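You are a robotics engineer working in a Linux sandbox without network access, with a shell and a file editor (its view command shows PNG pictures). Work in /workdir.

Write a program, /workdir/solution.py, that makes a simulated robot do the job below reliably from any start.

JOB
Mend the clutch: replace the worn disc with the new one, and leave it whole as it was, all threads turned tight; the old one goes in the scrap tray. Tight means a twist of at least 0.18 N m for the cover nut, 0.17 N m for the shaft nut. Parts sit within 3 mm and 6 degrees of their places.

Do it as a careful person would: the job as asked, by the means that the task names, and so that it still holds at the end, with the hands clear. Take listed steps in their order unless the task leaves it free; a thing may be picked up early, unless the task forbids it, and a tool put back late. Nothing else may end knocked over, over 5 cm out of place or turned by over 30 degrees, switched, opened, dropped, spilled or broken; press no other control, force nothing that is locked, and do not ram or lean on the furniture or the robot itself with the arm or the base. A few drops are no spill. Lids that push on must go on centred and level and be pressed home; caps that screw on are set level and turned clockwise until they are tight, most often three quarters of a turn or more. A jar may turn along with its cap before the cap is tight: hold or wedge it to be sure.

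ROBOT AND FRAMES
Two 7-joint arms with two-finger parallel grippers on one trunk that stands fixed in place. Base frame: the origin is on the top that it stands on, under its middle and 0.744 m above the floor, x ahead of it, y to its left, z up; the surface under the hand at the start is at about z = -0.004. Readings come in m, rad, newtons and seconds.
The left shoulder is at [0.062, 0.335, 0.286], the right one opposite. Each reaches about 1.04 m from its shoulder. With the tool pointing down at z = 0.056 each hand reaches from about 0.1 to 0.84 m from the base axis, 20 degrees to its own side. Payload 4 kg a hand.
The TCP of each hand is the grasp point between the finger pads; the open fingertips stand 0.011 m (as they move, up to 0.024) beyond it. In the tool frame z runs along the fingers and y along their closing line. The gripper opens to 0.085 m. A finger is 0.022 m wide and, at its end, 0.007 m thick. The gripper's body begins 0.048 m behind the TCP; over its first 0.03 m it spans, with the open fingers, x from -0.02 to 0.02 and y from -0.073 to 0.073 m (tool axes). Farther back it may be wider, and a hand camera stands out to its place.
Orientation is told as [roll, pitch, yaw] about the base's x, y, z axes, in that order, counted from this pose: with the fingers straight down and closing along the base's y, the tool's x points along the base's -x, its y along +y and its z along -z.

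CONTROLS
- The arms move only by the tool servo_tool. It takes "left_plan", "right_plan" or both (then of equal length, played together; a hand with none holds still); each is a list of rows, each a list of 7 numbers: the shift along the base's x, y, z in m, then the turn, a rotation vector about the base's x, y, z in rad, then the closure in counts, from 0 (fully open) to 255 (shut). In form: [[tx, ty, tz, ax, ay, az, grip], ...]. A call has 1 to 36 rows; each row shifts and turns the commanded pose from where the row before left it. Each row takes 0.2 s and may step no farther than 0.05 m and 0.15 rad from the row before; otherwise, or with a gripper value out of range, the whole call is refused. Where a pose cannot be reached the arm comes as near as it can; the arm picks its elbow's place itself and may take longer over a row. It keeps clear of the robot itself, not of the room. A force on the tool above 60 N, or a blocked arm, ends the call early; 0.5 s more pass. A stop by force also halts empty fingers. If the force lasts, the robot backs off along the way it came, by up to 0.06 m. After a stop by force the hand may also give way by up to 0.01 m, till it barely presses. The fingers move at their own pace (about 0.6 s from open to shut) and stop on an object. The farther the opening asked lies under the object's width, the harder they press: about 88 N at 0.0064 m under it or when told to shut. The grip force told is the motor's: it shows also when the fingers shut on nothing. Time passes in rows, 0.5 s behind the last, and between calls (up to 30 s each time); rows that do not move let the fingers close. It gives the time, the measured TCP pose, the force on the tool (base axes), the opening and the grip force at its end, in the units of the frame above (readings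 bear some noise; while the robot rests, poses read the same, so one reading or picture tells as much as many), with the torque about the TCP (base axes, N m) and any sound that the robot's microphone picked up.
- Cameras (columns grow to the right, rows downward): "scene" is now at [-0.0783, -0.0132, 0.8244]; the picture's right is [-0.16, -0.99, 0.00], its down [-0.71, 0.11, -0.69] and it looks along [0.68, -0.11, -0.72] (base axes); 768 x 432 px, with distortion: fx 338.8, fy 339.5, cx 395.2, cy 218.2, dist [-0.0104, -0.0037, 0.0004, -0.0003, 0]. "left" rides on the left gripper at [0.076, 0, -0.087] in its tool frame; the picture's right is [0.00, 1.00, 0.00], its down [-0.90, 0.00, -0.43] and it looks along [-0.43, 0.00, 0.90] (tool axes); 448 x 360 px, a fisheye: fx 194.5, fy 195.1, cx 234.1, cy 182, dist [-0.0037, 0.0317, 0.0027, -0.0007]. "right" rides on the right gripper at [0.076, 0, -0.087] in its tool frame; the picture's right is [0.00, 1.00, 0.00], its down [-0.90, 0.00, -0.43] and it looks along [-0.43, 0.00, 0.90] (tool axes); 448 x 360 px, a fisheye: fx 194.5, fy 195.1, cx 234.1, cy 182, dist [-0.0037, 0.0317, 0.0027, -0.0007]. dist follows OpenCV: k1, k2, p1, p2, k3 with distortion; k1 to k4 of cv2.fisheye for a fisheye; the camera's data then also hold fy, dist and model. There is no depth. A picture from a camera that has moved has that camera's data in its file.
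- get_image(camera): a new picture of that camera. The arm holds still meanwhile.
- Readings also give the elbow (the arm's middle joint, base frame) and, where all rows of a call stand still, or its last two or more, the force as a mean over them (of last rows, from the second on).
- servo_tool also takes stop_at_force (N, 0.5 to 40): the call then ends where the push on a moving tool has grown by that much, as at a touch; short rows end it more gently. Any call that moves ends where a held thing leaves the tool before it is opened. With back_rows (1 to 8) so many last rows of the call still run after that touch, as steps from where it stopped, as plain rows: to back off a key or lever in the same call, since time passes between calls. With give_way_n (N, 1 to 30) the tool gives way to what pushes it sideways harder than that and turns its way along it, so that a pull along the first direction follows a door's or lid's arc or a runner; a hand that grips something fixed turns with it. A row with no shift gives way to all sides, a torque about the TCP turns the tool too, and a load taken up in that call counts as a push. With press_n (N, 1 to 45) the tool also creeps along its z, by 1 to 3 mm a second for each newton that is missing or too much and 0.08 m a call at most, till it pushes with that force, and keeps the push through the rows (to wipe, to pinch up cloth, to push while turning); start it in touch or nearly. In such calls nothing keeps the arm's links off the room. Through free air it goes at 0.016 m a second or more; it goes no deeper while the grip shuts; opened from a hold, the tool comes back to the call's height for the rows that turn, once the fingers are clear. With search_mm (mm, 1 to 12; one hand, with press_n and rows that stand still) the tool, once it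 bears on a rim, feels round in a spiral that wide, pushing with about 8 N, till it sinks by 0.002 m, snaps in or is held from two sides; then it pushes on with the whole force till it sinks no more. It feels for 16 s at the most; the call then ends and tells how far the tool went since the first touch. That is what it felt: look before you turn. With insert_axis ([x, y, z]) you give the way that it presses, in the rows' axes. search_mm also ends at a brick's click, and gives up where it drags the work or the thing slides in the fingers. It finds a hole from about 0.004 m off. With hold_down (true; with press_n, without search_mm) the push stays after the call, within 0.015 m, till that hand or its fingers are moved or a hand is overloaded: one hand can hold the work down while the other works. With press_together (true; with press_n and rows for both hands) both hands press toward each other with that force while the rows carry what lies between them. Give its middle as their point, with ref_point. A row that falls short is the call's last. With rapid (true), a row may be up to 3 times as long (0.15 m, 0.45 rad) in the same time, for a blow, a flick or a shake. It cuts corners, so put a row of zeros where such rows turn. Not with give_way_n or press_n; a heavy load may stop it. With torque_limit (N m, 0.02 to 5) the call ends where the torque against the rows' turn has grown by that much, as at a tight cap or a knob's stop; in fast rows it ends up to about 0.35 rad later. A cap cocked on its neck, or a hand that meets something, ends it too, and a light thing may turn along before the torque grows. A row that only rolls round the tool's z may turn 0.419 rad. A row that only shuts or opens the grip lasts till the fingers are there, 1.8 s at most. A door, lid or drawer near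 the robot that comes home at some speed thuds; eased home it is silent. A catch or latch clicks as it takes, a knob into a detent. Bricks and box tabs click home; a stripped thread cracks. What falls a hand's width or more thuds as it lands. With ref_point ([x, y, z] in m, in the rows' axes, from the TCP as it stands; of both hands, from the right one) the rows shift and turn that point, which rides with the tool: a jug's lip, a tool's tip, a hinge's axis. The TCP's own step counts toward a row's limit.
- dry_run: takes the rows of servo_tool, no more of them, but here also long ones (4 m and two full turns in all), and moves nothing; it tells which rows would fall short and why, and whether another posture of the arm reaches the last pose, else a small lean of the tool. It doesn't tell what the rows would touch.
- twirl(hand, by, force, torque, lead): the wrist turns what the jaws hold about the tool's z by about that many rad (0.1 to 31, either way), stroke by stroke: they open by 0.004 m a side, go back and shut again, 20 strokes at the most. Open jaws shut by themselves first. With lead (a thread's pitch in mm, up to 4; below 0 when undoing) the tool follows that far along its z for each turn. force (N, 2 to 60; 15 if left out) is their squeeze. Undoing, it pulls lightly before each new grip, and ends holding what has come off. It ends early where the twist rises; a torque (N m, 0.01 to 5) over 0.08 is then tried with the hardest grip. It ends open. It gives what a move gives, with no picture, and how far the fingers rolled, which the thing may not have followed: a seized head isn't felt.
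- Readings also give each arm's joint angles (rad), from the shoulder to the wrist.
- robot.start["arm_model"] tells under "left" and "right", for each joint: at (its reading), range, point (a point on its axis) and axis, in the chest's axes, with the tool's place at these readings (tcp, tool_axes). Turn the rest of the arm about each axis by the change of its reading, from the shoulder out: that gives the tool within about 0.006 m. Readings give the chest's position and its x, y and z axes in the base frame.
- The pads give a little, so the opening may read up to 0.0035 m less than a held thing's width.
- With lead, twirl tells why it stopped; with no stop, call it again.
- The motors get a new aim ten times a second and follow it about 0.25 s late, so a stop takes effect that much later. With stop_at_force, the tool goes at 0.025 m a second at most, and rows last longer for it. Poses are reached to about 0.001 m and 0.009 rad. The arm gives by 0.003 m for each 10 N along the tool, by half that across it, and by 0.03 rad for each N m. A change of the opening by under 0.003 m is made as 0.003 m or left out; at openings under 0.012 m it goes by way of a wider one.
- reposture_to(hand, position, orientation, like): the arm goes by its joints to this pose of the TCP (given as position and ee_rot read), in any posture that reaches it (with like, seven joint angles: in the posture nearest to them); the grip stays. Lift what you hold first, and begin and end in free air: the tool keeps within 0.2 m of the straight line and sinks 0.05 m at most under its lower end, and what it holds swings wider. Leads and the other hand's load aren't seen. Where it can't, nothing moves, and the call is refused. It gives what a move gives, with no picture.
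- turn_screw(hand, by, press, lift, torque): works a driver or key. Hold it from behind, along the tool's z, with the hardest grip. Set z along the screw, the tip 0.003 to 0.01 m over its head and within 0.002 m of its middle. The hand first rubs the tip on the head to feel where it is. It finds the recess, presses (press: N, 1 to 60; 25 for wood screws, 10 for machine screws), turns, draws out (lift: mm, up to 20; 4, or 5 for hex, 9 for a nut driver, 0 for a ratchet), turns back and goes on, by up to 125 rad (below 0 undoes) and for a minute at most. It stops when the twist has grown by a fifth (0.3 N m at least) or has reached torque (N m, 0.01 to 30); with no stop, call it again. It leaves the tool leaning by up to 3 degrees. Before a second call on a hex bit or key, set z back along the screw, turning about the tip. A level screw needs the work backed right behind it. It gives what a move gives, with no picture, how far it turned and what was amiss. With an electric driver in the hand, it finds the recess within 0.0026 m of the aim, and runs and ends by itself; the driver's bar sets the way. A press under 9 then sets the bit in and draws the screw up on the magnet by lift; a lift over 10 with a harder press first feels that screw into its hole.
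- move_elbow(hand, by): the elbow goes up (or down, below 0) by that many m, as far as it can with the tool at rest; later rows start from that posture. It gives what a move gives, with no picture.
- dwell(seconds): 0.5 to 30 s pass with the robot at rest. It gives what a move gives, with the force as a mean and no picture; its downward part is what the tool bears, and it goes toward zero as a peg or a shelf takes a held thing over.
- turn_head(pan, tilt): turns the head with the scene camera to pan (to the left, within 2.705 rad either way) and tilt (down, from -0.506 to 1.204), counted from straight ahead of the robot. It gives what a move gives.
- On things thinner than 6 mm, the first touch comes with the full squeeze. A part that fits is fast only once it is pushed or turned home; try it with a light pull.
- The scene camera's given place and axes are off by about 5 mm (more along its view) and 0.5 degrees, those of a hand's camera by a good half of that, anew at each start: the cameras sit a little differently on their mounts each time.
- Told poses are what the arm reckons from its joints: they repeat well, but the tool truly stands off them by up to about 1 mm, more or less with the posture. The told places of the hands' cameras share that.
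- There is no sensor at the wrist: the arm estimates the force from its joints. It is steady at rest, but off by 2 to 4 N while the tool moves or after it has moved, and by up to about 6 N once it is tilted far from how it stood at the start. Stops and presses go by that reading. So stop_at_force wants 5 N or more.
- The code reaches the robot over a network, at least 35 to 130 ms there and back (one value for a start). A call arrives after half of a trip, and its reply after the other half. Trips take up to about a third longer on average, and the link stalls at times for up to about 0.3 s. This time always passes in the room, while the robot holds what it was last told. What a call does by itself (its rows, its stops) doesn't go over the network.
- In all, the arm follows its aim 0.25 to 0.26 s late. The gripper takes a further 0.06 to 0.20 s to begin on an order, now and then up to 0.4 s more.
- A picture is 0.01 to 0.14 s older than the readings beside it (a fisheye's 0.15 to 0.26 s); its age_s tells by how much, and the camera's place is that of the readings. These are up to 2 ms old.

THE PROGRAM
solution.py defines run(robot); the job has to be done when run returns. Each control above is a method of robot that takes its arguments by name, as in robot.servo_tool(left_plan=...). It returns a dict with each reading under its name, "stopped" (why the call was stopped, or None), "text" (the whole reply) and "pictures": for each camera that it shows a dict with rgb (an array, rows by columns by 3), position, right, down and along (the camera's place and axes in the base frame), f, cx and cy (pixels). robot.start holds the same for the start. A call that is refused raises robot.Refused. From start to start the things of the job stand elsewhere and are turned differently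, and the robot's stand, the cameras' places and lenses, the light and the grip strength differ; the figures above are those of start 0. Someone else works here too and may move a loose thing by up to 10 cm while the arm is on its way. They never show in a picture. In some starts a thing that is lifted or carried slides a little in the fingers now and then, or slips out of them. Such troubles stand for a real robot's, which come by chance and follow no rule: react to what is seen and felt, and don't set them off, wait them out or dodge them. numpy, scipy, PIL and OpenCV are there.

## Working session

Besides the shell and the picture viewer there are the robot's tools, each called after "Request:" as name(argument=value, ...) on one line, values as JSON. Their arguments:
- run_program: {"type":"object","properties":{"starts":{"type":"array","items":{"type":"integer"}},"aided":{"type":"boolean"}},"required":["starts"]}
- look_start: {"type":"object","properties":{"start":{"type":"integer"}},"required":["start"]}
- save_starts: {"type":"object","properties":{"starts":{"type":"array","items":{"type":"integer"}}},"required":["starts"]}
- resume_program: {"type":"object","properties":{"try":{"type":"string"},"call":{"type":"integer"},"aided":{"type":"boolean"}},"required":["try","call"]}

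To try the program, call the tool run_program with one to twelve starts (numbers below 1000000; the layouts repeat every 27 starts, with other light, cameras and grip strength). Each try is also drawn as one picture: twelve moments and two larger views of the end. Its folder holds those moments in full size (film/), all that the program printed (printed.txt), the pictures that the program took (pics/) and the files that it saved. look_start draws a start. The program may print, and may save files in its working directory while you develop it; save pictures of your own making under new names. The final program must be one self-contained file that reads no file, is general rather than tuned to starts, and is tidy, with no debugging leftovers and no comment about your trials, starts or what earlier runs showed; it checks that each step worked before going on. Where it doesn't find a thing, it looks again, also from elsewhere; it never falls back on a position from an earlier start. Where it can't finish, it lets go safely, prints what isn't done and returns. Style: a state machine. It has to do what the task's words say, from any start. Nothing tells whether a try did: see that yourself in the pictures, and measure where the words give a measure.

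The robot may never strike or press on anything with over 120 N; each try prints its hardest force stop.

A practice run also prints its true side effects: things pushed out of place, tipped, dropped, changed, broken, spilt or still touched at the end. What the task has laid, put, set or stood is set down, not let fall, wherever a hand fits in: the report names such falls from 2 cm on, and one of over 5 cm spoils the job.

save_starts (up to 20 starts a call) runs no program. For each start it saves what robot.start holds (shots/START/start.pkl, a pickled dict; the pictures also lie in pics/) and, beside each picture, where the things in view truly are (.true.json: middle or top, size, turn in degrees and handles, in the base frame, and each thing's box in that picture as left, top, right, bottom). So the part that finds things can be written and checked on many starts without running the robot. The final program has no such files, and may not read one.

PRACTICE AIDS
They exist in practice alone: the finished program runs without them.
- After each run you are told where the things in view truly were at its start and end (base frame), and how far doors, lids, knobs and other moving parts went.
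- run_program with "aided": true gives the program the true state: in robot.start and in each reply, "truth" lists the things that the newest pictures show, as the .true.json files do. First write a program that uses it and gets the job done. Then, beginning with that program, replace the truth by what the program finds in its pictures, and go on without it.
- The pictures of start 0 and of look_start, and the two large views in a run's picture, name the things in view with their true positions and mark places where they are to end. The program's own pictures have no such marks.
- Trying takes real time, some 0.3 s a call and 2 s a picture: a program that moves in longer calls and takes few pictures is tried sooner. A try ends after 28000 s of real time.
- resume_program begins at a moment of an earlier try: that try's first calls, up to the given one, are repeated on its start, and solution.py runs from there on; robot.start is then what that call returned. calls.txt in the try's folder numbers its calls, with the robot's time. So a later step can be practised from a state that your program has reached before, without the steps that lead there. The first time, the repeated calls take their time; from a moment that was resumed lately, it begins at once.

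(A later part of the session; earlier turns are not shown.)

Request:
run_program(starts=[0,1,3,4], aided=true)

```text
start 0: the program ran to its end; ended at 207 s after 114 calls; force stops 0; side effects: none; picture: runs/012_start0/film.png
truly, at the start (base frame, m): new disc middle [0.768, -0.04, 0.006], turned -172.0 degrees; clutch cover middle [0.646, -0.316, 0.064], turned 88.0 degrees; belt pulley middle [0.646, -0.316, 0.106], turned 88.0 degrees; cover nut middle [0.643, -0.39, 0.057], turned -117.0 degrees; cover nut middle [0.649, -0.242, 0.057], turned -55.0 degrees; shaft nut middle [0.646, -0.316, 0.123], turned 55.0 degrees; leaflet middle [0.519, 0.059, 0.135], turned -92.0 degrees; leaflet middle [0.43, -0.377, 0.135], turned 88.0 degrees; felt washer middle [0.282, 0.136, 0.015], turned -92.0 degrees; tension nut middle [0.26, -0.372, 0.013], turned -92.0 degrees; tension nut middle [0.262, -0.316, 0.013], turned -92.0 degrees; felt washer middle [0.284, 0.194, 0.015], turned -92.0 degrees; tension nut middle [0.265, -0.259, 0.013], turned -92.0 degrees; eyelet bar middle [0.296, -0.062, 0.005], turned -92.0 degrees; tension disc middle [0.224, 0.138, 0.014], turned -92.0 degrees; felt washer middle [0.286, 0.252, 0.015], turned -92.0 degrees
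truly, at the end (base frame, m): clutch cover middle [0.646, -0.316, 0.064], turned 88.0 degrees; belt pulley middle [0.646, -0.316, 0.106], turned 88.0 degrees; cover nut middle [0.643, -0.39, 0.057], turned -117.0 degrees; cover nut middle [0.649, -0.242, 0.057], turned -55.0 degrees; shaft nut middle [0.646, -0.316, 0.126], turned -79.0 degrees; scrap tray top [0.769, 0.137, 0.0], turned 82.0 degrees; leaflet middle [0.43, -0.377, 0.135], turned 88.0 degrees; leaflet middle [0.519, 0.059, 0.135], turned -92.0 degrees; felt washer middle [0.282, 0.136, 0.015], turned -92.0 degrees; tension nut middle [0.262, -0.316, 0.013], turned -92.0 degrees; felt washer middle [0.284, 0.194, 0.015], turned -92.0 degrees; tension nut middle [0.265, -0.259, 0.013], turned -92.0 degrees; tension nut middle [0.26, -0.372, 0.013], turned -92.0 degrees; eyelet bar middle [0.296, -0.062, 0.005], turned -92.0 degrees; tension disc middle [0.224, 0.138, 0.014], turned -92.0 degrees; felt washer middle [0.286, 0.252, 0.015], turned -92.0 degrees

start 1: the program ran to its end; ended at 245 s after 120 calls; force stops 0; side effects: none; picture: runs/012_start1/film.png
truly, at the start (base frame, m): clutch cover middle [0.703, -0.328, 0.06], turned 95.0 degrees; belt pulley middle [0.703, -0.328, 0.103], turned 95.0 degrees; cover nut middle [0.71, -0.402, 0.053], turned 95.0 degrees; cover nut middle [0.696, -0.254, 0.055], turned -33.0 degrees; shaft nut middle [0.703, -0.328, 0.12], turned 95.0 degrees; leaflet middle [0.527, 0.027, 0.131], turned -85.0 degrees; leaflet middle [0.497, -0.418, 0.131], turned 95.0 degrees; tension nut middle [0.324, -0.316, 0.009], turned -85.0 degrees; tension nut middle [0.33, -0.379, 0.009], turned -85.0 degrees; tension nut middle [0.336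, -0.442, 0.009], turned -85.0 degrees; beehive spring middle [0.261, -0.322, 0.01], turned -85.0 degrees; felt washer middle [0.287, 0.065, 0.012], turned -85.0 degrees; felt washer middle [0.281, 0.129, 0.012], turned -85.0 degrees; beehive spring middle [0.267, -0.385, 0.01], turned -85.0 degrees; spring board middle [0.267, -0.385, -0.003], turned -85.0 degrees; eyelet bar middle [0.322, -0.124, 0.001], turned -85.0 degrees
truly, at the end (base frame, m): new disc middle [0.744, 0.169, 0.002], turned -175.0 degrees; clutch cover middle [0.703, -0.328, 0.06], turned 95.0 degrees; belt pulley middle [0.703, -0.328, 0.103], turned 95.0 degrees; cover nut middle [0.71, -0.402, 0.053], turned 95.0 degrees; cover nut middle [0.696, -0.254, 0.055], turned -33.0 degrees; shaft nut middle [0.703, -0.328, 0.12], turned 122.0 degrees; leaflet middle [0.497, -0.418, 0.131], turned 95.0 degrees; leaflet middle [0.527, 0.027, 0.131], turned -85.0 degrees; scrap tray middle [0.827, -0.071, 0.003], turned 144.0 degrees; felt washer middle [0.287, 0.065, 0.012], turned -85.0 degrees; tension nut middle [0.33, -0.379, 0.009], turned -85.0 degrees; felt washer middle [0.281, 0.129, 0.012], turned -85.0 degrees; tension nut middle [0.324, -0.316, 0.009], turned -85.0 degrees; tension nut middle [0.336, -0.442, 0.009], turned -85.0 degrees; felt washer middle [0.275, 0.192, 0.012], turned -85.0 degrees; tension disc middle [0.224, 0.059, 0.012], turned -85.0 degrees

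start 3: the program ran to its end; ended at 169 s after 101 calls; force stops 0; side effects: none; picture: runs/012_start3/film.png
truly, at the start (base frame, m): clutch cover middle [0.676, -0.276, 0.063], turned 85.0 degrees; belt pulley middle [0.676, -0.276, 0.107], turned 85.0 degrees; cover nut middle [0.669, -0.351, 0.056], turned 85.0 degrees; cover nut middle [0.682, -0.201, 0.056], turned 85.0 degrees; shaft nut middle [0.676, -0.276, 0.125], turned -84.0 degrees; scrap tray top [0.789, -0.079, -0.002], turned 134.0 degrees; leaflet middle [0.457, -0.327, 0.133], turned 85.0 degrees; tension nut middle [0.293, -0.258, 0.01], turned -95.0 degrees; tension nut middle [0.288, -0.316, 0.01], turned -95.0 degrees; tension nut middle [0.298, -0.201, 0.01], turned -95.0 degrees; beehive spring middle [0.236, -0.253, 0.011], turned -95.0 degrees; beehive spring middle [0.231, -0.311, 0.011], turned -95.0 degrees; beehive spring middle [0.241, -0.196, 0.011], turned -95.0 degrees; spring board middle [0.236, -0.253, -0.002], turned -95.0 degrees; leaflet middle [0.566, 0.105, 0.133], turned -95.0 degrees; seat bush middle [0.178, -0.248, 0.008], turned -95.0 degrees
truly, at the end (base frame, m): clutch cover middle [0.676, -0.276, 0.063], turned 85.0 degrees; belt pulley middle [0.676, -0.276, 0.107], turned 85.0 degrees; cover nut middle [0.669, -0.351, 0.056], turned 85.0 degrees; cover nut middle [0.682, -0.201, 0.056], turned 85.0 degrees; shaft nut middle [0.676, -0.276, 0.128], turned -177.0 degrees; scrap tray top [0.789, -0.079, -0.002], turned 134.0 degrees; leaflet middle [0.457, -0.327, 0.133], turned 85.0 degrees; scrap tray middle [0.789, -0.079, 0.005], turned 134.0 degrees; leaflet middle [0.566, 0.105, 0.133], turned -95.0 degrees; tension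 nut middle [0.293, -0.258, 0.01], turned -95.0 degrees; tension nut middle [0.298, -0.201, 0.01], turned -95.0 degrees; tension nut middle [0.288, -0.316, 0.01], turned -95.0 degrees; felt washer middle [0.336, 0.188, 0.014], turned -95.0 degrees; tension disc middle [0.274, 0.193, 0.013], turned -95.0 degrees; eyelet bar middle [0.337, -0.006, 0.004], turned -95.0 degrees; felt washer middle [0.341, 0.25, 0.014], turned -95.0 degrees

start 4: the program ran to its end; ended at 336 s after 165 calls; force stops 0; side effects: none; picture: runs/012_start4/film.png
truly, at the start (base frame, m): clutch cover middle [0.674, -0.267, 0.068], turned 92.0 degrees; belt pulley middle [0.674, -0.267, 0.112], turned 92.0 degrees; cover nut middle [0.676, -0.343, 0.063], turned -168.0 degrees; cover nut middle [0.672, -0.192, 0.061], turned 92.0 degrees; shaft nut middle [0.674, -0.267, 0.128], turned 92.0 degrees; scrap tray top [0.857, -0.043, 0.004], turned 126.0 degrees; leaflet middle [0.523, 0.099, 0.133], turned -88.0 degrees; felt washer middle [0.285, 0.155, 0.019], turned -88.0 degrees; leaflet middle [0.463, -0.343, 0.133], turned 92.0 degrees; tension nut middle [0.291, -0.235, 0.015], turned -88.0 degrees; felt washer middle [0.284, 0.218, 0.019], turned -88.0 degrees; tension disc middle [0.223, 0.154, 0.019], turned -88.0 degrees; tension nut middle [0.292, -0.292, 0.015], turned -88.0 degrees; beehive spring middle [0.233, -0.236, 0.016], turned -88.0 degrees; beehive spring middle [0.235, -0.294, 0.016], turned -88.0 degrees; eyelet bar middle [0.308, -0.037, 0.009], turned -88.0 degrees
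truly, at the end (base frame, m): new disc middle [0.77, 0.163, 0.01], turned -176.0 degrees; clutch cover middle [0.674, -0.267, 0.068], turned 92.0 degrees; belt pulley middle [0.674, -0.267, 0.112], turned 74.0 degrees; cover nut middle [0.676, -0.343, 0.063], turned -168.0 degrees; cover nut middle [0.672, -0.192, 0.061], turned 92.0 degrees; shaft nut middle [0.826, -0.182, 0.015], turned -74.0 degrees; scrap tray top [0.858, -0.043, 0.004], turned 126.0 degrees; leaflet middle [0.463, -0.343, 0.133], turned 92.0 degrees; scrap tray middle [0.858, -0.043, 0.011], turned 126.0 degrees; leaflet middle [0.523, 0.099, 0.133], turned -88.0 degrees; felt washer middle [0.285, 0.155, 0.019], turned -88.0 degrees; tension nut middle [0.292, -0.292, 0.015], turned -88.0 degrees; tension nut middle [0.291, -0.235, 0.015], turned -88.0 degrees; felt washer middle [0.284, 0.218, 0.019], turned -88.0 degrees; tension nut middle [0.294, -0.35, 0.015], turned -88.0 degrees; tension disc middle [0.223, 0.154, 0.019], turned -88.0 degrees
```

```bash
cd /workdir; cut -c1-330 runs/012_start0/log.txt | grep -vE "^(left|right_|chest|head)"
```

```text
{'stopped': None, 'text': 'right hand would fall short: row 2, 3 (row 2: joint 4 at its end (1 is at the shoulder); short by 0.237 m and 0.0 rad; another posture of the arm reaches the last pose)', 'right hand would fall short': 'row 2, 3 (row 2: joint 4 at its end (1 is at the shoulder); short by 0.237 m and 0.0 rad; another po
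touch 0.1364 [0.6457, -0.316, 0.1362] [0.004, -0.002, 0.272] F [0.1, -1.4, 1.7] T [0.27, 0.09, 0.15] w 0.0425 0.0 q7 -2.272 e [0.385, -0.1448, 0.4791] stopped in row 4 (right hand): the force on the tool changed by as much as was asked; the commanded pose now lies on the row's line, as far along as the tool got 17.5 the force on
open t 18.2 p [ 645.9 -316.1  137.9] yaw 0.272 F [-0.4, -0.9, 0.1] Tz 0.17 g 0.1 nut [0.646, -0.316, 0.123] 55.0 0  
grip t 19.2 p [ 645.9 -315.7  138.1] yaw 0.272 F [-2.8, 0.4, -1.4] Tz 0.21 g 28.8 nut [0.646, -0.316, 0.123] 55.0 0  
loosen t 19.9 p [ 645.9 -315.6  138.1] yaw 0.307 F [-1.2, 0.5, 0.0] Tz 0.11 g 29.5 nut [0.646, -0.316, 0.123] 57.0 0  
loosen t 20.7 p [ 645.9 -315.6  138.1] yaw 0.354 F [1.3, -2.2, -1.2] Tz 0.02 g 29.5 nut [0.646, -0.316, 0.123] 59.0 0  
loosen t 21.4 p [ 645.9 -315.6  138.2] yaw 0.389 F [2.0, 0.8, 0.5] Tz 0.13 g 28.8 nut [0.646, -0.316, 0.123] 61.0 0  
loosen t 22.2 p [ 645.9 -315.6  138.2] yaw 0.424 F [-1.0, 0.4, 0.2] Tz 0.06 g 29.6 nut [0.646, -0.316, 0.123] 63.0 0  
loosen t 23.0 p [ 645.9 -315.6  138.2] yaw 0.467 F [2.1, -0.6, 1.2] Tz 0.03 g 29.3 nut [0.646, -0.316, 0.123] 65.0 0  
loosen t 23.7 p [ 645.9 -315.6  138.2] yaw 0.506 F [0.9, -1.1, 0.0] Tz 0.23 g 29.6 nut [0.646, -0.316, 0.123] 68.0 0  
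pull t 29.7 p [ 645.7 -315.2  139.4] yaw -0.204 F [-1.1, 1.2, -5.7] Tz 0.08 g 29.3 nut [0.646, -0.316, 0.124] 26.0 0  
pull t 45.4 p [ 645.6 -314.9  140.7] yaw -0.201 F [-1.5, 3.9, -5.0] Tz 0.24 g 24.8 nut [0.646, -0.316, 0.125] 0.0 0  
pull t 61.1 p [ 645.8 -315.4  142.5] yaw -0.206 F [0.6, 2.9, -6.8] Tz 0.2 g 25.0 nut [0.646, -0.316, 0.126] -27.0 0  
pull t 75.8 p [ 645.7 -315.2  143.4] yaw -0.208 F [0.7, 5.6, -8.4] Tz 0.03 g 25.0 nut [0.646, -0.316, 0.128] -53.0 0  
pull t 91.7 p [ 645.8 -315.   145.6] yaw -0.208 F [-0.5, 5.6, -6.3] Tz -0.06 g 25.0 nut [0.646, -0.316, 0.129] -80.0 0  
pull t 107.3 p [ 646.  -315.2  147.1] yaw -0.204 F [1.6, 1.5, -5.4] Tz 0.05 g 26.2 nut [0.646, -0.316, 0.13] -107.0 0  
pull t 122.0 p [ 646.  -315.8  151.9] yaw -0.211 F [1.6, -1.3, 0.3] Tz -0.06 g 24.0 nut [0.646, -0.316, 0.134] -135.0 0  
 [0.6461, -0.3153, 0.1483] [0.002, -0.002, -0.211] F [0.4, -2.1, -0.1] T [0.59, 0.21, 0.16] w 0.0288 24.3 q7 2.347 e [0.3871, -0.4909, 0.496] stopped in row 7 (right hand): the force on the tool changed by as much as was asked; the commanded pose now lies on the row's line, as far along as the tool got 125.5 the force on the too
touch t 125.5 p [ 646.1 -315.3  148.3] yaw -0.211 F [0.4, -2.1, -0.1] Tz 0.16 g 24.3 nut [0.646, -0.316, 0.13] -135.0 0 stopped in row 7 (right hand): the force on the tool changed by as much as was asked; the  
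press t 126.2 p [ 646.1 -315.3  148.3] yaw -0.209 F [0.6, -0.1, 1.4] Tz 0.15 g 24.2 nut [0.646, -0.316, 0.13] -135.0 0  
turn t 128.9 p [ 645.6 -315.8  147.4] yaw -3.114 F [-1.8, 1.2, 0.3] Tz 0.11 g 24.2 nut [0.646, -0.316, 0.13] 59.0 0  
turn t 132.3 p [ 646.5 -315.3  146.9] yaw 0.27 F [0.0, 2.2, 1.5] Tz 0.05 g 23.8 nut [0.646, -0.316, 0.129] -107.0 0  
pull t 133.1 p [ 646.5 -315.3  146.9] yaw 0.27 F [1.7, 1.7, -5.3] Tz 0.03 g 23.8 nut [0.646, -0.316, 0.129] -107.0 0  
grip t 142.2 p [ 646.4 -315.1  146.9] yaw -0.209 F [2.0, 2.7, 0.9] Tz 0.04 g 33.3 nut [0.646, -0.316, 0.129] -107.0 0  
turn t 144.9 p [ 645.2 -315.8  146.2] yaw -3.119 F [-2.0, -0.5, 0.7] Tz 0.12 g 33.2 nut [0.646, -0.316, 0.128] 86.0 0  
turn t 148.3 p [ 646.8 -315.3  145.7] yaw 0.269 F [-4.5, 1.6, -1.4] Tz 0.22 g 32.4 nut [0.646, -0.316, 0.128] -80.0 0  
pull t 149.1 p [ 646.8 -315.2  145.7] yaw 0.273 F [-1.7, 1.6, -8.6] Tz 0.19 g 33.3 nut [0.646, -0.316, 0.128] -80.0 0  
grip t 158.0 p [ 646.4 -315.3  145.7] yaw -0.213 F [1.1, 0.9, -0.7] Tz 0.02 g 23.4 nut [0.646, -0.316, 0.128] -80.0 0  
turn t 161.2 p [ 645.1 -315.6  144.9] yaw -3.121 F [-3.0, -2.1, 0.8] Tz 0.08 g 24.0 nut [0.646, -0.316, 0.127] 114.0 0  
turn t 164.6 p [ 646.8 -315.4  144.7] yaw 0.267 F [3.4, 1.1, 1.9] Tz -0.09 g 24.4 nut [0.646, -0.316, 0.127] -52.0 0  
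grip t 172.8 p [ 647.1 -315.3  144.5] yaw -0.214 F [3.5, 2.0, -1.3] Tz 0.02 g 32.2 nut [0.646, -0.316, 0.127] -52.0 0  
turn t 176.0 p [ 644.5 -315.7  143.8] yaw -3.121 F [-4.6, -1.1, 1.2] Tz -0.08 g 32.1 nut [0.646, -0.316, 0.126] 143.0 0  
 [0.6469, -0.3154, 0.1434] [-0.003, -0.002, 0.261] F [0.4, -0.6, -0.3] T [0.18, 0.23, 0.22] w 0.0293 31.9 q7 -2.225 e [0.3958, -0.125, 0.4371] stopped in row 8 (right hand): the torque grew by the amount asked; the commanded pose is now the measured one 181.3 the torque grew by the amount asked; the commanded pose is now the mea
turn t 181.3 p [ 646.9 -315.4  143.4] yaw 0.261 F [0.4, -0.6, -0.3] Tz 0.22 g 31.9 nut [0.646, -0.316, 0.126] -22.0 0 stopped in row 8 (right hand): the torque grew by the amount asked; the commanded pose is  
s: 181.3
right joints allow a turn about the tool's z of: [0.873, -6.283]
stopped in row 8 (right hand): the torque grew by the amount asked; the commanded pose is now the measured one
open t 182.2 p [ 647.  -315.4  143.4] yaw 0.261 F [0.4, -0.7, -0.5] Tz 0.21 g 0.8 nut [0.646, -0.316, 0.126] -22.0 0  
open t 184.2 p [ 647.2 -315.9  143.7] yaw 1.765 F [1.3, -3.1, 0.1] Tz 0.04 g 0.1 nut [0.646, -0.316, 0.126] -22.0 0  
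grip t 185.1 p [ 645.9 -315.6  143.5] yaw 1.763 F [-1.6, -3.1, 1.4] Tz 0.02 g 24.9 nut [0.646, -0.316, 0.126] -22.0 0  
tighten t 185.9 p [ 645.9 -315.6  143.5] yaw 1.737 F [-2.0, -2.1, 1.0] Tz -0.04 g 24.5 nut [0.646, -0.316, 0.126] -23.0 0  
tighten t 186.6 p [ 645.9 -315.6  143.5] yaw 1.704 F [-3.3, -3.4, 1.6] Tz -0.06 g 24.1 nut [0.646, -0.316, 0.126] -25.0 0  
tighten t 187.4 p [ 645.9 -315.6  143.4] yaw 1.677 F [-2.8, -4.0, 2.0] Tz 0.23 g 24.4 nut [0.646, -0.316, 0.126] -27.0 0  
tighten t 188.1 p [ 645.8 -315.6  143.4] yaw 1.646 F [-0.6, -3.0, 0.0] Tz 0.14 g 24.7 nut [0.646, -0.316, 0.126] -29.0 0  
tighten t 188.9 p [ 645.8 -315.7  143.4] yaw 1.614 F [-1.7, -2.3, 0.2] Tz 0.0 g 24.7 nut [0.646, -0.316, 0.126] -30.0 0  
tighten t 189.6 p [ 645.8 -315.7  143.4] yaw 1.588 F [-1.9, -3.6, 0.6] Tz 0.05 g 24.1 nut [0.646, -0.316, 0.126] -32.0 0  
tighten t 190.4 p [ 645.8 -315.7  143.4] yaw 1.55 F [-1.8, -3.0, 2.2] Tz 0.09 g 24.6 nut [0.646, -0.316, 0.126] -34.0 0  
tighten t 191.1 p [ 645.8 -315.6  143.4] yaw 1.524 F [-2.1, -1.6, 0.8] Tz 0.23 g 24.8 nut [0.646, -0.316, 0.126] -36.0 0  
tighten t 191.9 p [ 645.8 -315.6  143.4] yaw 1.497 F [-1.2, -0.4, 0.1] Tz 0.17 g 25.3 nut [0.646, -0.316, 0.126] -37.0 0  
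tighten t 192.7 p [ 645.8 -315.6  143.4] yaw 1.468 F [0.2, 0.1, -0.6] Tz 0.09 g 25.3 nut [0.646, -0.316, 0.126] -39.0 0  
open t 193.8 p [ 646.9 -315.2  143. ] yaw 1.468 F [2.2, -0.5, 1.3] Tz -0.02 g 0.0 nut [0.646, -0.316, 0.126] -39.0 0  
hard t 194.9 p [ 646.  -314.8  143.4] yaw 1.468 F [-0.6, 0.2, 0.6] Tz -0.03 g 87.7 nut [0.646, -0.316, 0.126] -39.0 0  
tighten t 195.7 p [ 646.  -314.8  143.4] yaw 1.414 F [-1.3, -1.4, 1.4] Tz 0.15 g 88.0 nut [0.646, -0.316, 0.126] -42.0 0  
tighten t 196.5 p [ 646.  -314.8  143.4] yaw 1.366 F [-2.3, 1.1, 0.3] Tz -0.08 g 87.8 nut [0.646, -0.316, 0.126] -44.0 0  
tighten t 197.2 p [ 646.1 -314.8  143.4] yaw 1.316 F [-0.9, -1.8, -0.5] Tz 0.13 g 87.9 nut [0.646, -0.316, 0.126] -47.0 0  
tighten t 198.0 p [ 646.1 -314.8  143.4] yaw 1.269 F [-0.1, -1.5, 1.2] Tz 0.1 g 88.0 nut [0.646, -0.316, 0.126] -50.0 0  
tighten t 198.7 p [ 646.1 -314.8  143.4] yaw 1.213 F [-2.5, -0.4, -0.4] Tz -0.04 g 87.3 nut [0.646, -0.316, 0.126] -53.0 0  
tighten t 199.5 p [ 646.1 -314.9  143.4] yaw 1.164 F [-0.8, -1.8, -0.1] Tz 0.08 g 87.8 nut [0.646, -0.316, 0.126] -56.0 0  
tighten t 200.2 p [ 646.1 -314.9  143.3] yaw 1.115 F [-0.5, -2.1, 1.8] Tz 0.03 g 88.0 nut [0.646, -0.316, 0.126] -59.0 0  
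tighten t 201.0 p [ 646.2 -314.9  143.3] yaw 1.068 F [-1.0, -0.9, 1.3] Tz 0.14 g 87.9 nut [0.646, -0.316, 0.126] -62.0 0  
tighten t 201.7 p [ 646.2 -314.9  143.3] yaw 1.014 F [-2.0, -0.9, -1.0] Tz 0.17 g 88.2 nut [0.646, -0.316, 0.126] -65.0 0  
tighten t 202.5 p [ 646.2 -314.9  143.3] yaw 0.969 F [-2.2, -2.1, 1.5] Tz 0.14 g 87.6 nut [0.646, -0.316, 0.126] -67.0 0  
tighten t 203.3 p [ 646.2 -315.   143.3] yaw 0.916 F [-1.1, -1.2, 0.6] Tz 0.11 g 88.2 nut [0.646, -0.316, 0.126] -70.0 0  
tighten t 204.0 p [ 646.2 -315.   143.3] yaw 0.868 F [-0.7, -1.8, 1.4] Tz -0.02 g 88.5 nut [0.646, -0.316, 0.126] -73.0 0  
tighten t 204.8 p [ 646.3 -315.   143.3] yaw 0.819 F [-2.8, 0.0, 1.0] Tz 0.08 g 88.1 nut [0.646, -0.316, 0.126] -76.0 0  
tighten t 205.6 p [ 646.3 -315.1  143.3] yaw 0.768 F [-1.9, -1.4, -1.2] Tz 0.07 g 87.7 nut [0.646, -0.316, 0.126] -79.0 0  
open t 206.9 p [ 646.4 -315.2  143.2] yaw 0.768 F [2.0, -1.3, -0.5] Tz 0.1 g 0.0 nut [0.646, -0.316, 0.126] -79.0 0  
```

```bash
cd /workdir; ls; ls runs; cat dev/base.py
```

```text
dev
lst.py
mont.py
pics
runs
shots
solution.py
start0
t1.py
t2.py
truth.pkl
v
002_start1
004_start7
005_start7
006_start7
007_start7
008_start7
009_start0
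009_start2
009_start7
010_start1
010_start10
010_start11
010_start12
010_start13
010_start14
010_start3
010_start4
010_start5
010_start6
010_start8
010_start9
011_start15
011_start16
011_start17
011_start18
011_start19
011_start20
011_start21
011_start22
011_start23
011_start24
011_start25
011_start26
012_start0
012_start1
012_start3
012_start4
import numpy as np, cv2, pickle, builtins
from scipy.spatial.transform import Rotation as Rot
_log=open('log.txt','w')
def print(*a): builtins.print(*a,file=_log,flush=True)
R0=np.diag([-1.,1.,-1.])
def Rof(rpy): return Rot.from_euler('xyz',rpy).as_matrix()@R0
def rpyof(R): return Rot.from_matrix(R@R0).as_euler('xyz')
def grip_of(w): return float(np.clip(255*(1-w/0.085),0,255))
def tip(w): return 0.011+np.sqrt(0.0575**2-(0.037-(0.085-w)/2)**2)-0.044
SKIP=('tension','felt','eyelet','beehive','leaflet','cone','mast','board','sample','patch','bush ')
def show(o,only=''):
    for t in o.get('truth') or []:
        if any(k in t['name'] for k in SKIP) or only not in t['name']: continue
        print('   T',t['name'],t.get('centre',t.get('top')),t['size'],t['yaw'],t.get('tilt'),t.get('foot_top_z'))
def brief(o,h,tag=''):
    extra={k:v for k,v in o.items() if not k.startswith(('left','right','chest','head')) and k not in('text','truth','pictures') and v is not None}
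    print(tag,o[h+'_position'],o[h+'_ee_rot'],'F',o[h+'_force'],'T',o[h+'_torque'],'w',o[h+'_opening'],o[h+'_finger_force'],'q7',o[h+'_joint angles'][6],'e',o[h+'_elbow'],*extra.values())
class Arm:
    def __init__(s,robot,h,g=None):
        s.r=robot; s.h=h; s.last=robot.start if h+'_position' in robot.start else robot.dwell(seconds=0.5); s.sync(); s.n=0
        s.g=grip_of(s.last[h+'_opening']) if g is None else grip_of(g)
    def sync(s): s.p,s.R=s.meas()
    def meas(s): return np.array(s.last[s.h+'_position']),Rof(s.last[s.h+'_ee_rot'])
    def rows(s,rows,tag='',**k):
        while rows:
            o=s.last=s.r.servo_tool(**{s.h+'_plan':rows[:36]},**k)
            for r in rows[:36]:
                s.p=s.p+r[:3]; s.R=Rot.from_rotvec(r[3:6]).as_matrix()@s.R
            rows=rows[36:]
            if o['stopped']: s.sync(); break
            if np.linalg.norm(s.p-s.meas()[0])>0.006: print('SHORT',s.p,[l for l in o['text'].split(chr(10)) if 'reach' in l]); s.sync()
        if tag or o['stopped']: brief(o,s.h,tag)
        return o
    def move(s,p=None,R=None,w=None,step=0.04,astep=0.14,hold=0,tag='',**k):
        p=s.p if p is None else np.array(p,float); R=s.R if R is None else R
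        if w is not None: s.g=grip_of(w)
        rv=Rot.from_matrix(R@s.R.T).as_rotvec(); d=p-s.p
        n=int(max(1,np.ceil(np.linalg.norm(d)/step),np.ceil(np.linalg.norm(rv)/astep)))
        return s.rows([list(d/n)+list(rv/n)+[s.g]]*n+[[0]*6+[s.g]]*hold,tag,**k)
    def rel(s,d,**k): return s.move(s.p+np.array(d),**k)
    def up(s,z,**k): return s.move([s.p[0],s.p[1],z],**k)
    def grip(s,w,tag=''):
        s.g=grip_of(w); return s.rows([[0]*6+[s.g]],tag)
    def roll(s,ang,dz=0,step=0.41,tag='',**k):
        n=int(np.ceil(abs(ang)/step)); ax=-s.R[:,2]
        return s.rows([list(ax*dz/n)+list(ax*ang/n)+[s.g]]*n,tag,**k)
    def pic(s,c=None,name=None):
        c=c or s.h
        o=s.r.get_image(camera=c); s.n+=1
        pickle.dump(dict(o,pose=s.last),open(f'p{s.n:03d}_{name or c}.pkl','wb'))
        cv2.imwrite(f'p{s.n:03d}_{name or c}.png',o['pictures'][c]['rgb'][...,::-1])
        return o
```

```bash
cd /workdir; cat dev/e5.py; for s in 1; do grep -E "loosen|touch|press|turn|tighten" runs/012_start$s/log.txt | cut -c1-220 | head -80; done
```

```text
SH={'left':np.array([0.062,0.335,0.286]),'right':np.array([0.062,-0.335,0.286])}
def tool(h,p,tilt=0,phi=0):
    az=np.arctan2(p[1]-SH[h][1],p[0]-SH[h][0])
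    return Rot.from_euler('zyz',[np.pi+phi,-tilt,az]).as_matrix()@R0
def like(h,p,R,phi):
    W=np.array(p)-0.3095*R[:,2]-SH[h]; d=np.linalg.norm(W)
    q4=np.arccos((d*d-0.4208**2-0.3143**2)/(2*0.4208*0.3143))
    q2=np.arccos(W[2]/d)-np.arctan2(0.3143*np.sin(q4),0.4208+0.3143*np.cos(q4))
    q6=np.arccos(R[2,2])-q2-q4; sg=1 if h=='right' else -1
    return [sg*np.arctan2(W[1],W[0]),q2,0,q4,0,q6,sg*phi]
def run(robot):
    h='right'; a=Arm(robot,h)
    T={t['name']:t for t in robot.start['truth']}; C=np.array(T['shaft nut']['centre']); D=T['shaft nut']['size'][0]
    off={0.646:0.0,0.703:0.001,0.676:0.002,0.674:0.003}[C[0]]
    a.up(0.42); p=[0.5,-0.35,0.40]; R=tool(h,p,0.3)
    a.last=robot.reposture_to(hand=h,position=p,orientation=list(rpyof(R)),like=[float(x) for x in like(h,p,R,0)]); a.sync()
    o=robot.dry_run(right_plan=[[0.2,0,0,0,0,0,0],[0.3,0,0,0,0,0,0],[-0.4,0,0,0,0,0,0]]); print({k:v for k,v in o.items() if k!='truth'})
    a.move([C[0],C[1],0.33],tool(h,C,0.2)); a.move([C[0],C[1],0.19],tool(h,C,0),w=D+0.012); a.pic()
    a.roll(-2.9)
    zt=T['belt pulley']['foot_top_z'][1]+tip(D+.012); a.up(zt+0.008); a.up(zt-0.006,step=0.004,stop_at_force=8,tag='touch %.4f'%zt)
    z=a.meas()[0][2]+0.0025; a.move([C[0],C[1],z],tool(h,C,0,-2.9))
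    def st(tag):
        o=a.last; t=[t for t in o['truth'] if t['name']=='shaft nut'][0]
        print(tag,'t',o['time_s'],'p',np.round(np.array(o[h+'_position'])*1000,1),'yaw',o[h+'_ee_rot'][2],'F',o[h+'_force'],'Tz',o[h+'_torque'][2],'g',o[h+'_finger_force'],'nut',t['centre'],t['yaw'],t['tilt'],(o['stopped'] or '')[:90],o.get('sound',''))
    st('open'); a.grip(D-0.004); st('grip')
    for i in range(6): a.roll(0.04); st('loosen')
    first=0.24
    for i in range(10):
        a.roll(5.8-first,0.00125*5.8/6.28); first=0; z0=a.meas()[0][2]
        a.rel([0,0,0.003]); st('pull')
        if a.meas()[0][2]-z0>0.002: break
        a.rel([0,0,-0.003]); a.grip(D+0.01); a.roll(-5.8); a.grip(D-0.004)
    a.rel([0,0,0.015]); a.rel([off*.7,off*.7,0]); a.pic()
    a.rel([0,0,-0.025],step=0.004,stop_at_force=7); st('touch')
    a.rel([0,0,-0.0015]); st('press')
    for i in range(12):
        for k in range(2):
            o=a.roll(-2.9,-0.00125*2.9/6.28,torque_limit=0.3); st('turn')
            if o['stopped']: break
        if o['stopped'] and i>2: break
        if i<2: a.rel([0,0,0.004]); st('pull'); a.rel([0,0,-0.003])
        a.grip(D+0.01); q=a.last[h+'_joint angles'][6]; a.move([C[0],C[1],a.p[2]]) ; a.roll(5.8 if not o['stopped'] else 2.4-q); a.grip(D-0.004); st('grip')
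    print(o['text'][-900:])
    a.grip(D+0.01); st('open'); a.roll(1.5); st('open'); a.grip(D-0.004); st('grip')
    for i in range(10): a.roll(-0.03); st('tighten')
    a.grip(D+0.01); st('open'); a.grip(0); st('hard')
    for i in range(14): a.roll(-0.05); st('tighten')
    a.grip(D+0.01); st('open')
touch 0.1344 [0.7028, -0.3281, 0.1345] [0.002, 0.005, 0.25] F [-0.1, -1.0, -0.4] T [0.17, -0.13, 0.01] w 0.0416 0.0 q7 -2.499 e [0.4141, -0.212, 0.481] stopped in row 4 (right hand): the force on the tool changed by as m
loosen t 21.8 p [ 702.4 -327.6  136.6] yaw 0.284 F [-2.2, 2.2, -0.2] Tz -0.07 g 24.2 nut [0.703, -0.328, 0.12] 97.0 0  
loosen t 22.6 p [ 702.4 -327.6  136.6] yaw 0.325 F [-2.9, 2.5, 0.0] Tz -0.11 g 24.0 nut [0.703, -0.328, 0.12] 99.0 0  
loosen t 23.5 p [ 702.5 -327.7  136.6] yaw 0.366 F [-3.3, 1.7, 0.0] Tz -0.36 g 24.0 nut [0.703, -0.328, 0.12] 101.0 0  
loosen t 24.3 p [ 702.5 -327.7  136.6] yaw 0.405 F [-2.5, 2.6, -0.3] Tz -0.29 g 23.8 nut [0.703, -0.328, 0.12] 104.0 0  
loosen t 25.2 p [ 702.5 -327.7  136.6] yaw 0.45 F [-1.7, 3.3, 0.4] Tz -0.19 g 24.4 nut [0.703, -0.328, 0.12] 106.0 0  
loosen t 26.0 p [ 702.5 -327.7  136.7] yaw 0.489 F [-3.3, 1.9, -0.6] Tz -0.11 g 24.3 nut [0.703, -0.328, 0.12] 108.0 0  
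touch t 114.6 p [ 704.1 -327.5  153.4] yaw -0.23 F [1.0, 0.7, 2.0] Tz -0.28 g 27.5 nut [0.705, -0.328, 0.134] -72.0 1 stopped in row 6 (right hand): the force on the tool changed by as much as was asked; the  
press t 116.2 p [ 703.6 -327.6  150.3] yaw -0.23 F [-0.5, -0.3, -1.6] Tz -0.09 g 27.8 nut [0.704, -0.328, 0.131] -72.0 0  
turn t 119.1 p [ 703.2 -327.1  149.7] yaw -3.14 F [-0.9, -0.4, -1.0] Tz -0.04 g 27.7 nut [0.704, -0.328, 0.13] 121.0 1  
turn t 122.7 p [ 703.5 -327.1  148. ] yaw 0.249 F [-2.2, 0.6, 0.8] Tz -0.18 g 28.2 nut [0.704, -0.328, 0.129] -44.0 0  
turn t 136.8 p [ 703.2 -327.6  148. ] yaw -3.139 F [1.2, 1.0, -0.6] Tz -0.28 g 28.1 nut [0.703, -0.328, 0.125] 150.0 0  
turn t 142.3 p [ 702.6 -327.5  147.8] yaw 0.904 F [0.1, 0.5, 0.1] Tz -0.08 g 27.8 nut [0.703, -0.328, 0.124] 22.0 0 stopped in row 7 (right hand): the torque grew by the amount asked; the commanded pose is  
turn t 155.6 p [ 702.7 -326.8  148.4] yaw 2.147 F [-4.0, -0.5, 0.3] Tz -0.12 g 28.2 nut [0.703, -0.328, 0.124] -144.0 0  
turn t 160.2 p [ 703.3 -327.3  147.9] yaw -0.464 F [1.5, 1.0, 0.9] Tz -0.21 g 27.7 nut [0.703, -0.328, 0.123] 66.0 0  
turn t 171.9 p [ 703.3 -327.7  145.9] yaw 2.433 F [2.3, -2.8, 0.1] Tz -0.13 g 25.3 nut [0.703, -0.328, 0.123] -100.0 0  
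turn t 178.2 p [ 702.2 -326.8  145.5] yaw -0.459 F [0.2, 1.3, -1.2] Tz -0.13 g 24.6 nut [0.703, -0.328, 0.122] 95.0 0  
turn t 192.3 p [ 702.8 -327.1  144.9] yaw 2.437 F [0.2, -1.4, -0.1] Tz -0.13 g 27.1 nut [0.703, -0.328, 0.122] -72.0 0  
turn t 198.0 p [ 703.2 -327.3  144. ] yaw -0.461 F [0.9, 0.8, -1.2] Tz -0.1 g 27.7 nut [0.703, -0.328, 0.121] 122.0 0  
turn t 210.2 p [ 703.3 -327.5  143.1] yaw 2.431 F [1.8, -2.9, -1.2] Tz -0.17 g 28.4 nut [0.703, -0.328, 0.121] -45.0 0  
turn t 216.1 p [ 702.4 -327.   142.7] yaw 0.072 F [-0.6, -1.4, -1.8] Tz 0.05 g 27.8 nut [0.703, -0.328, 0.12] 180.0 0 stopped in row 7 (right hand): the torque grew by the amount asked; the commanded pose is  
right joints allow a turn about the tool's z of: [0.524, -6.109]
tighten t 221.0 p [ 702.7 -327.4  142.3] yaw 1.539 F [3.2, -1.2, -2.1] Tz -0.11 g 29.4 nut [0.703, -0.328, 0.12] 178.0 0  
tighten t 221.9 p [ 702.7 -327.4  142.3] yaw 1.511 F [4.1, -0.3, -2.2] Tz -0.21 g 29.3 nut [0.703, -0.328, 0.12] 177.0 0  
tighten t 222.8 p [ 702.7 -327.4  142.3] yaw 1.48 F [3.6, 0.6, -0.7] Tz -0.03 g 29.4 nut [0.703, -0.328, 0.12] 175.0 0  
tighten t 223.7 p [ 702.7 -327.4  142.3] yaw 1.45 F [4.5, -1.8, -1.5] Tz 0.1 g 29.7 nut [0.703, -0.328, 0.12] 173.0 0  
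tighten t 224.6 p [ 702.7 -327.4  142.3] yaw 1.422 F [3.3, -1.7, -1.1] Tz -0.08 g 29.1 nut [0.703, -0.328, 0.12] 171.0 0  
tighten t 225.5 p [ 702.7 -327.3  142.3] yaw 1.388 F [2.1, -0.4, -0.9] Tz -0.23 g 29.8 nut [0.703, -0.328, 0.12] 169.0 0  
tighten t 226.3 p [ 702.7 -327.3  142.3] yaw 1.361 F [3.3, 0.0, -1.2] Tz -0.16 g 29.5 nut [0.703, -0.328, 0.12] 168.0 0  
tighten t 227.2 p [ 702.7 -327.3  142.3] yaw 1.327 F [3.4, -0.2, 0.2] Tz -0.05 g 29.7 nut [0.703, -0.328, 0.12] 166.0 0  
tighten t 228.1 p [ 702.7 -327.3  142.2] yaw 1.3 F [3.7, 0.3, -1.1] Tz -0.19 g 29.4 nut [0.703, -0.328, 0.12] 164.0 0  
tighten t 228.9 p [ 702.7 -327.3  142.2] yaw 1.271 F [4.2, -1.0, -0.8] Tz -0.07 g 29.7 nut [0.703, -0.328, 0.12] 163.0 0  
tighten t 232.3 p [ 703.1 -327.   142.7] yaw 1.218 F [5.6, -2.2, -1.3] Tz -0.31 g 97.4 nut [0.703, -0.328, 0.12] 160.0 0  
tighten t 233.2 p [ 703.1 -327.   142.7] yaw 1.167 F [3.0, 0.3, -0.5] Tz -0.17 g 98.3 nut [0.703, -0.328, 0.12] 157.0 0  
tighten t 234.0 p [ 703.1 -327.   142.7] yaw 1.122 F [4.3, 0.3, -0.8] Tz 0.01 g 97.3 nut [0.703, -0.328, 0.12] 154.0 0  
tighten t 234.9 p [ 703.1 -327.   142.7] yaw 1.073 F [3.2, -2.0, -0.9] Tz -0.1 g 98.1 nut [0.703, -0.328, 0.12] 151.0 0  
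tighten t 235.7 p [ 703.1 -327.   142.7] yaw 1.019 F [4.6, -0.7, -0.9] Tz -0.09 g 97.8 nut [0.703, -0.328, 0.12] 148.0 0  
tighten t 236.6 p [ 703.1 -327.   142.7] yaw 0.969 F [4.7, -1.7, -1.8] Tz -0.17 g 97.4 nut [0.703, -0.328, 0.12] 145.0 0  
tighten t 237.4 p [ 703.1 -327.1  142.7] yaw 0.922 F [4.3, 0.1, -1.7] Tz -0.08 g 97.1 nut [0.703, -0.328, 0.12] 143.0 0  
tighten t 238.3 p [ 703.1 -327.1  142.7] yaw 0.869 F [4.6, -0.1, -1.9] Tz -0.18 g 97.9 nut [0.703, -0.328, 0.12] 140.0 0  
tighten t 239.1 p [ 703.1 -327.1  142.7] yaw 0.82 F [5.3, -1.7, -1.5] Tz -0.2 g 97.5 nut [0.703, -0.328, 0.12] 137.0 0  
tighten t 240.2 p [ 703.1 -327.1  142.7] yaw 0.768 F [5.1, -1.9, -0.9] Tz -0.21 g 97.8 nut [0.703, -0.328, 0.12] 134.0 0  
tighten t 241.0 p [ 703.1 -327.1  142.7] yaw 0.719 F [4.0, 0.2, -0.2] Tz 0.06 g 97.9 nut [0.703, -0.328, 0.12] 131.0 0  
tighten t 241.9 p [ 703.1 -327.1  142.7] yaw 0.675 F [3.5, -0.6, -1.5] Tz -0.19 g 98.3 nut [0.703, -0.328, 0.12] 129.0 0  
tighten t 242.8 p [ 703.1 -327.1  142.6] yaw 0.625 F [3.4, -0.4, -1.0] Tz -0.09 g 97.1 nut [0.703, -0.328, 0.12] 126.0 0  
tighten t 243.6 p [ 703.2 -327.2  142.6] yaw 0.569 F [2.7, 1.3, -1.5] Tz -0.14 g 98.2 nut [0.703, -0.328, 0.12] 123.0 0  
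```

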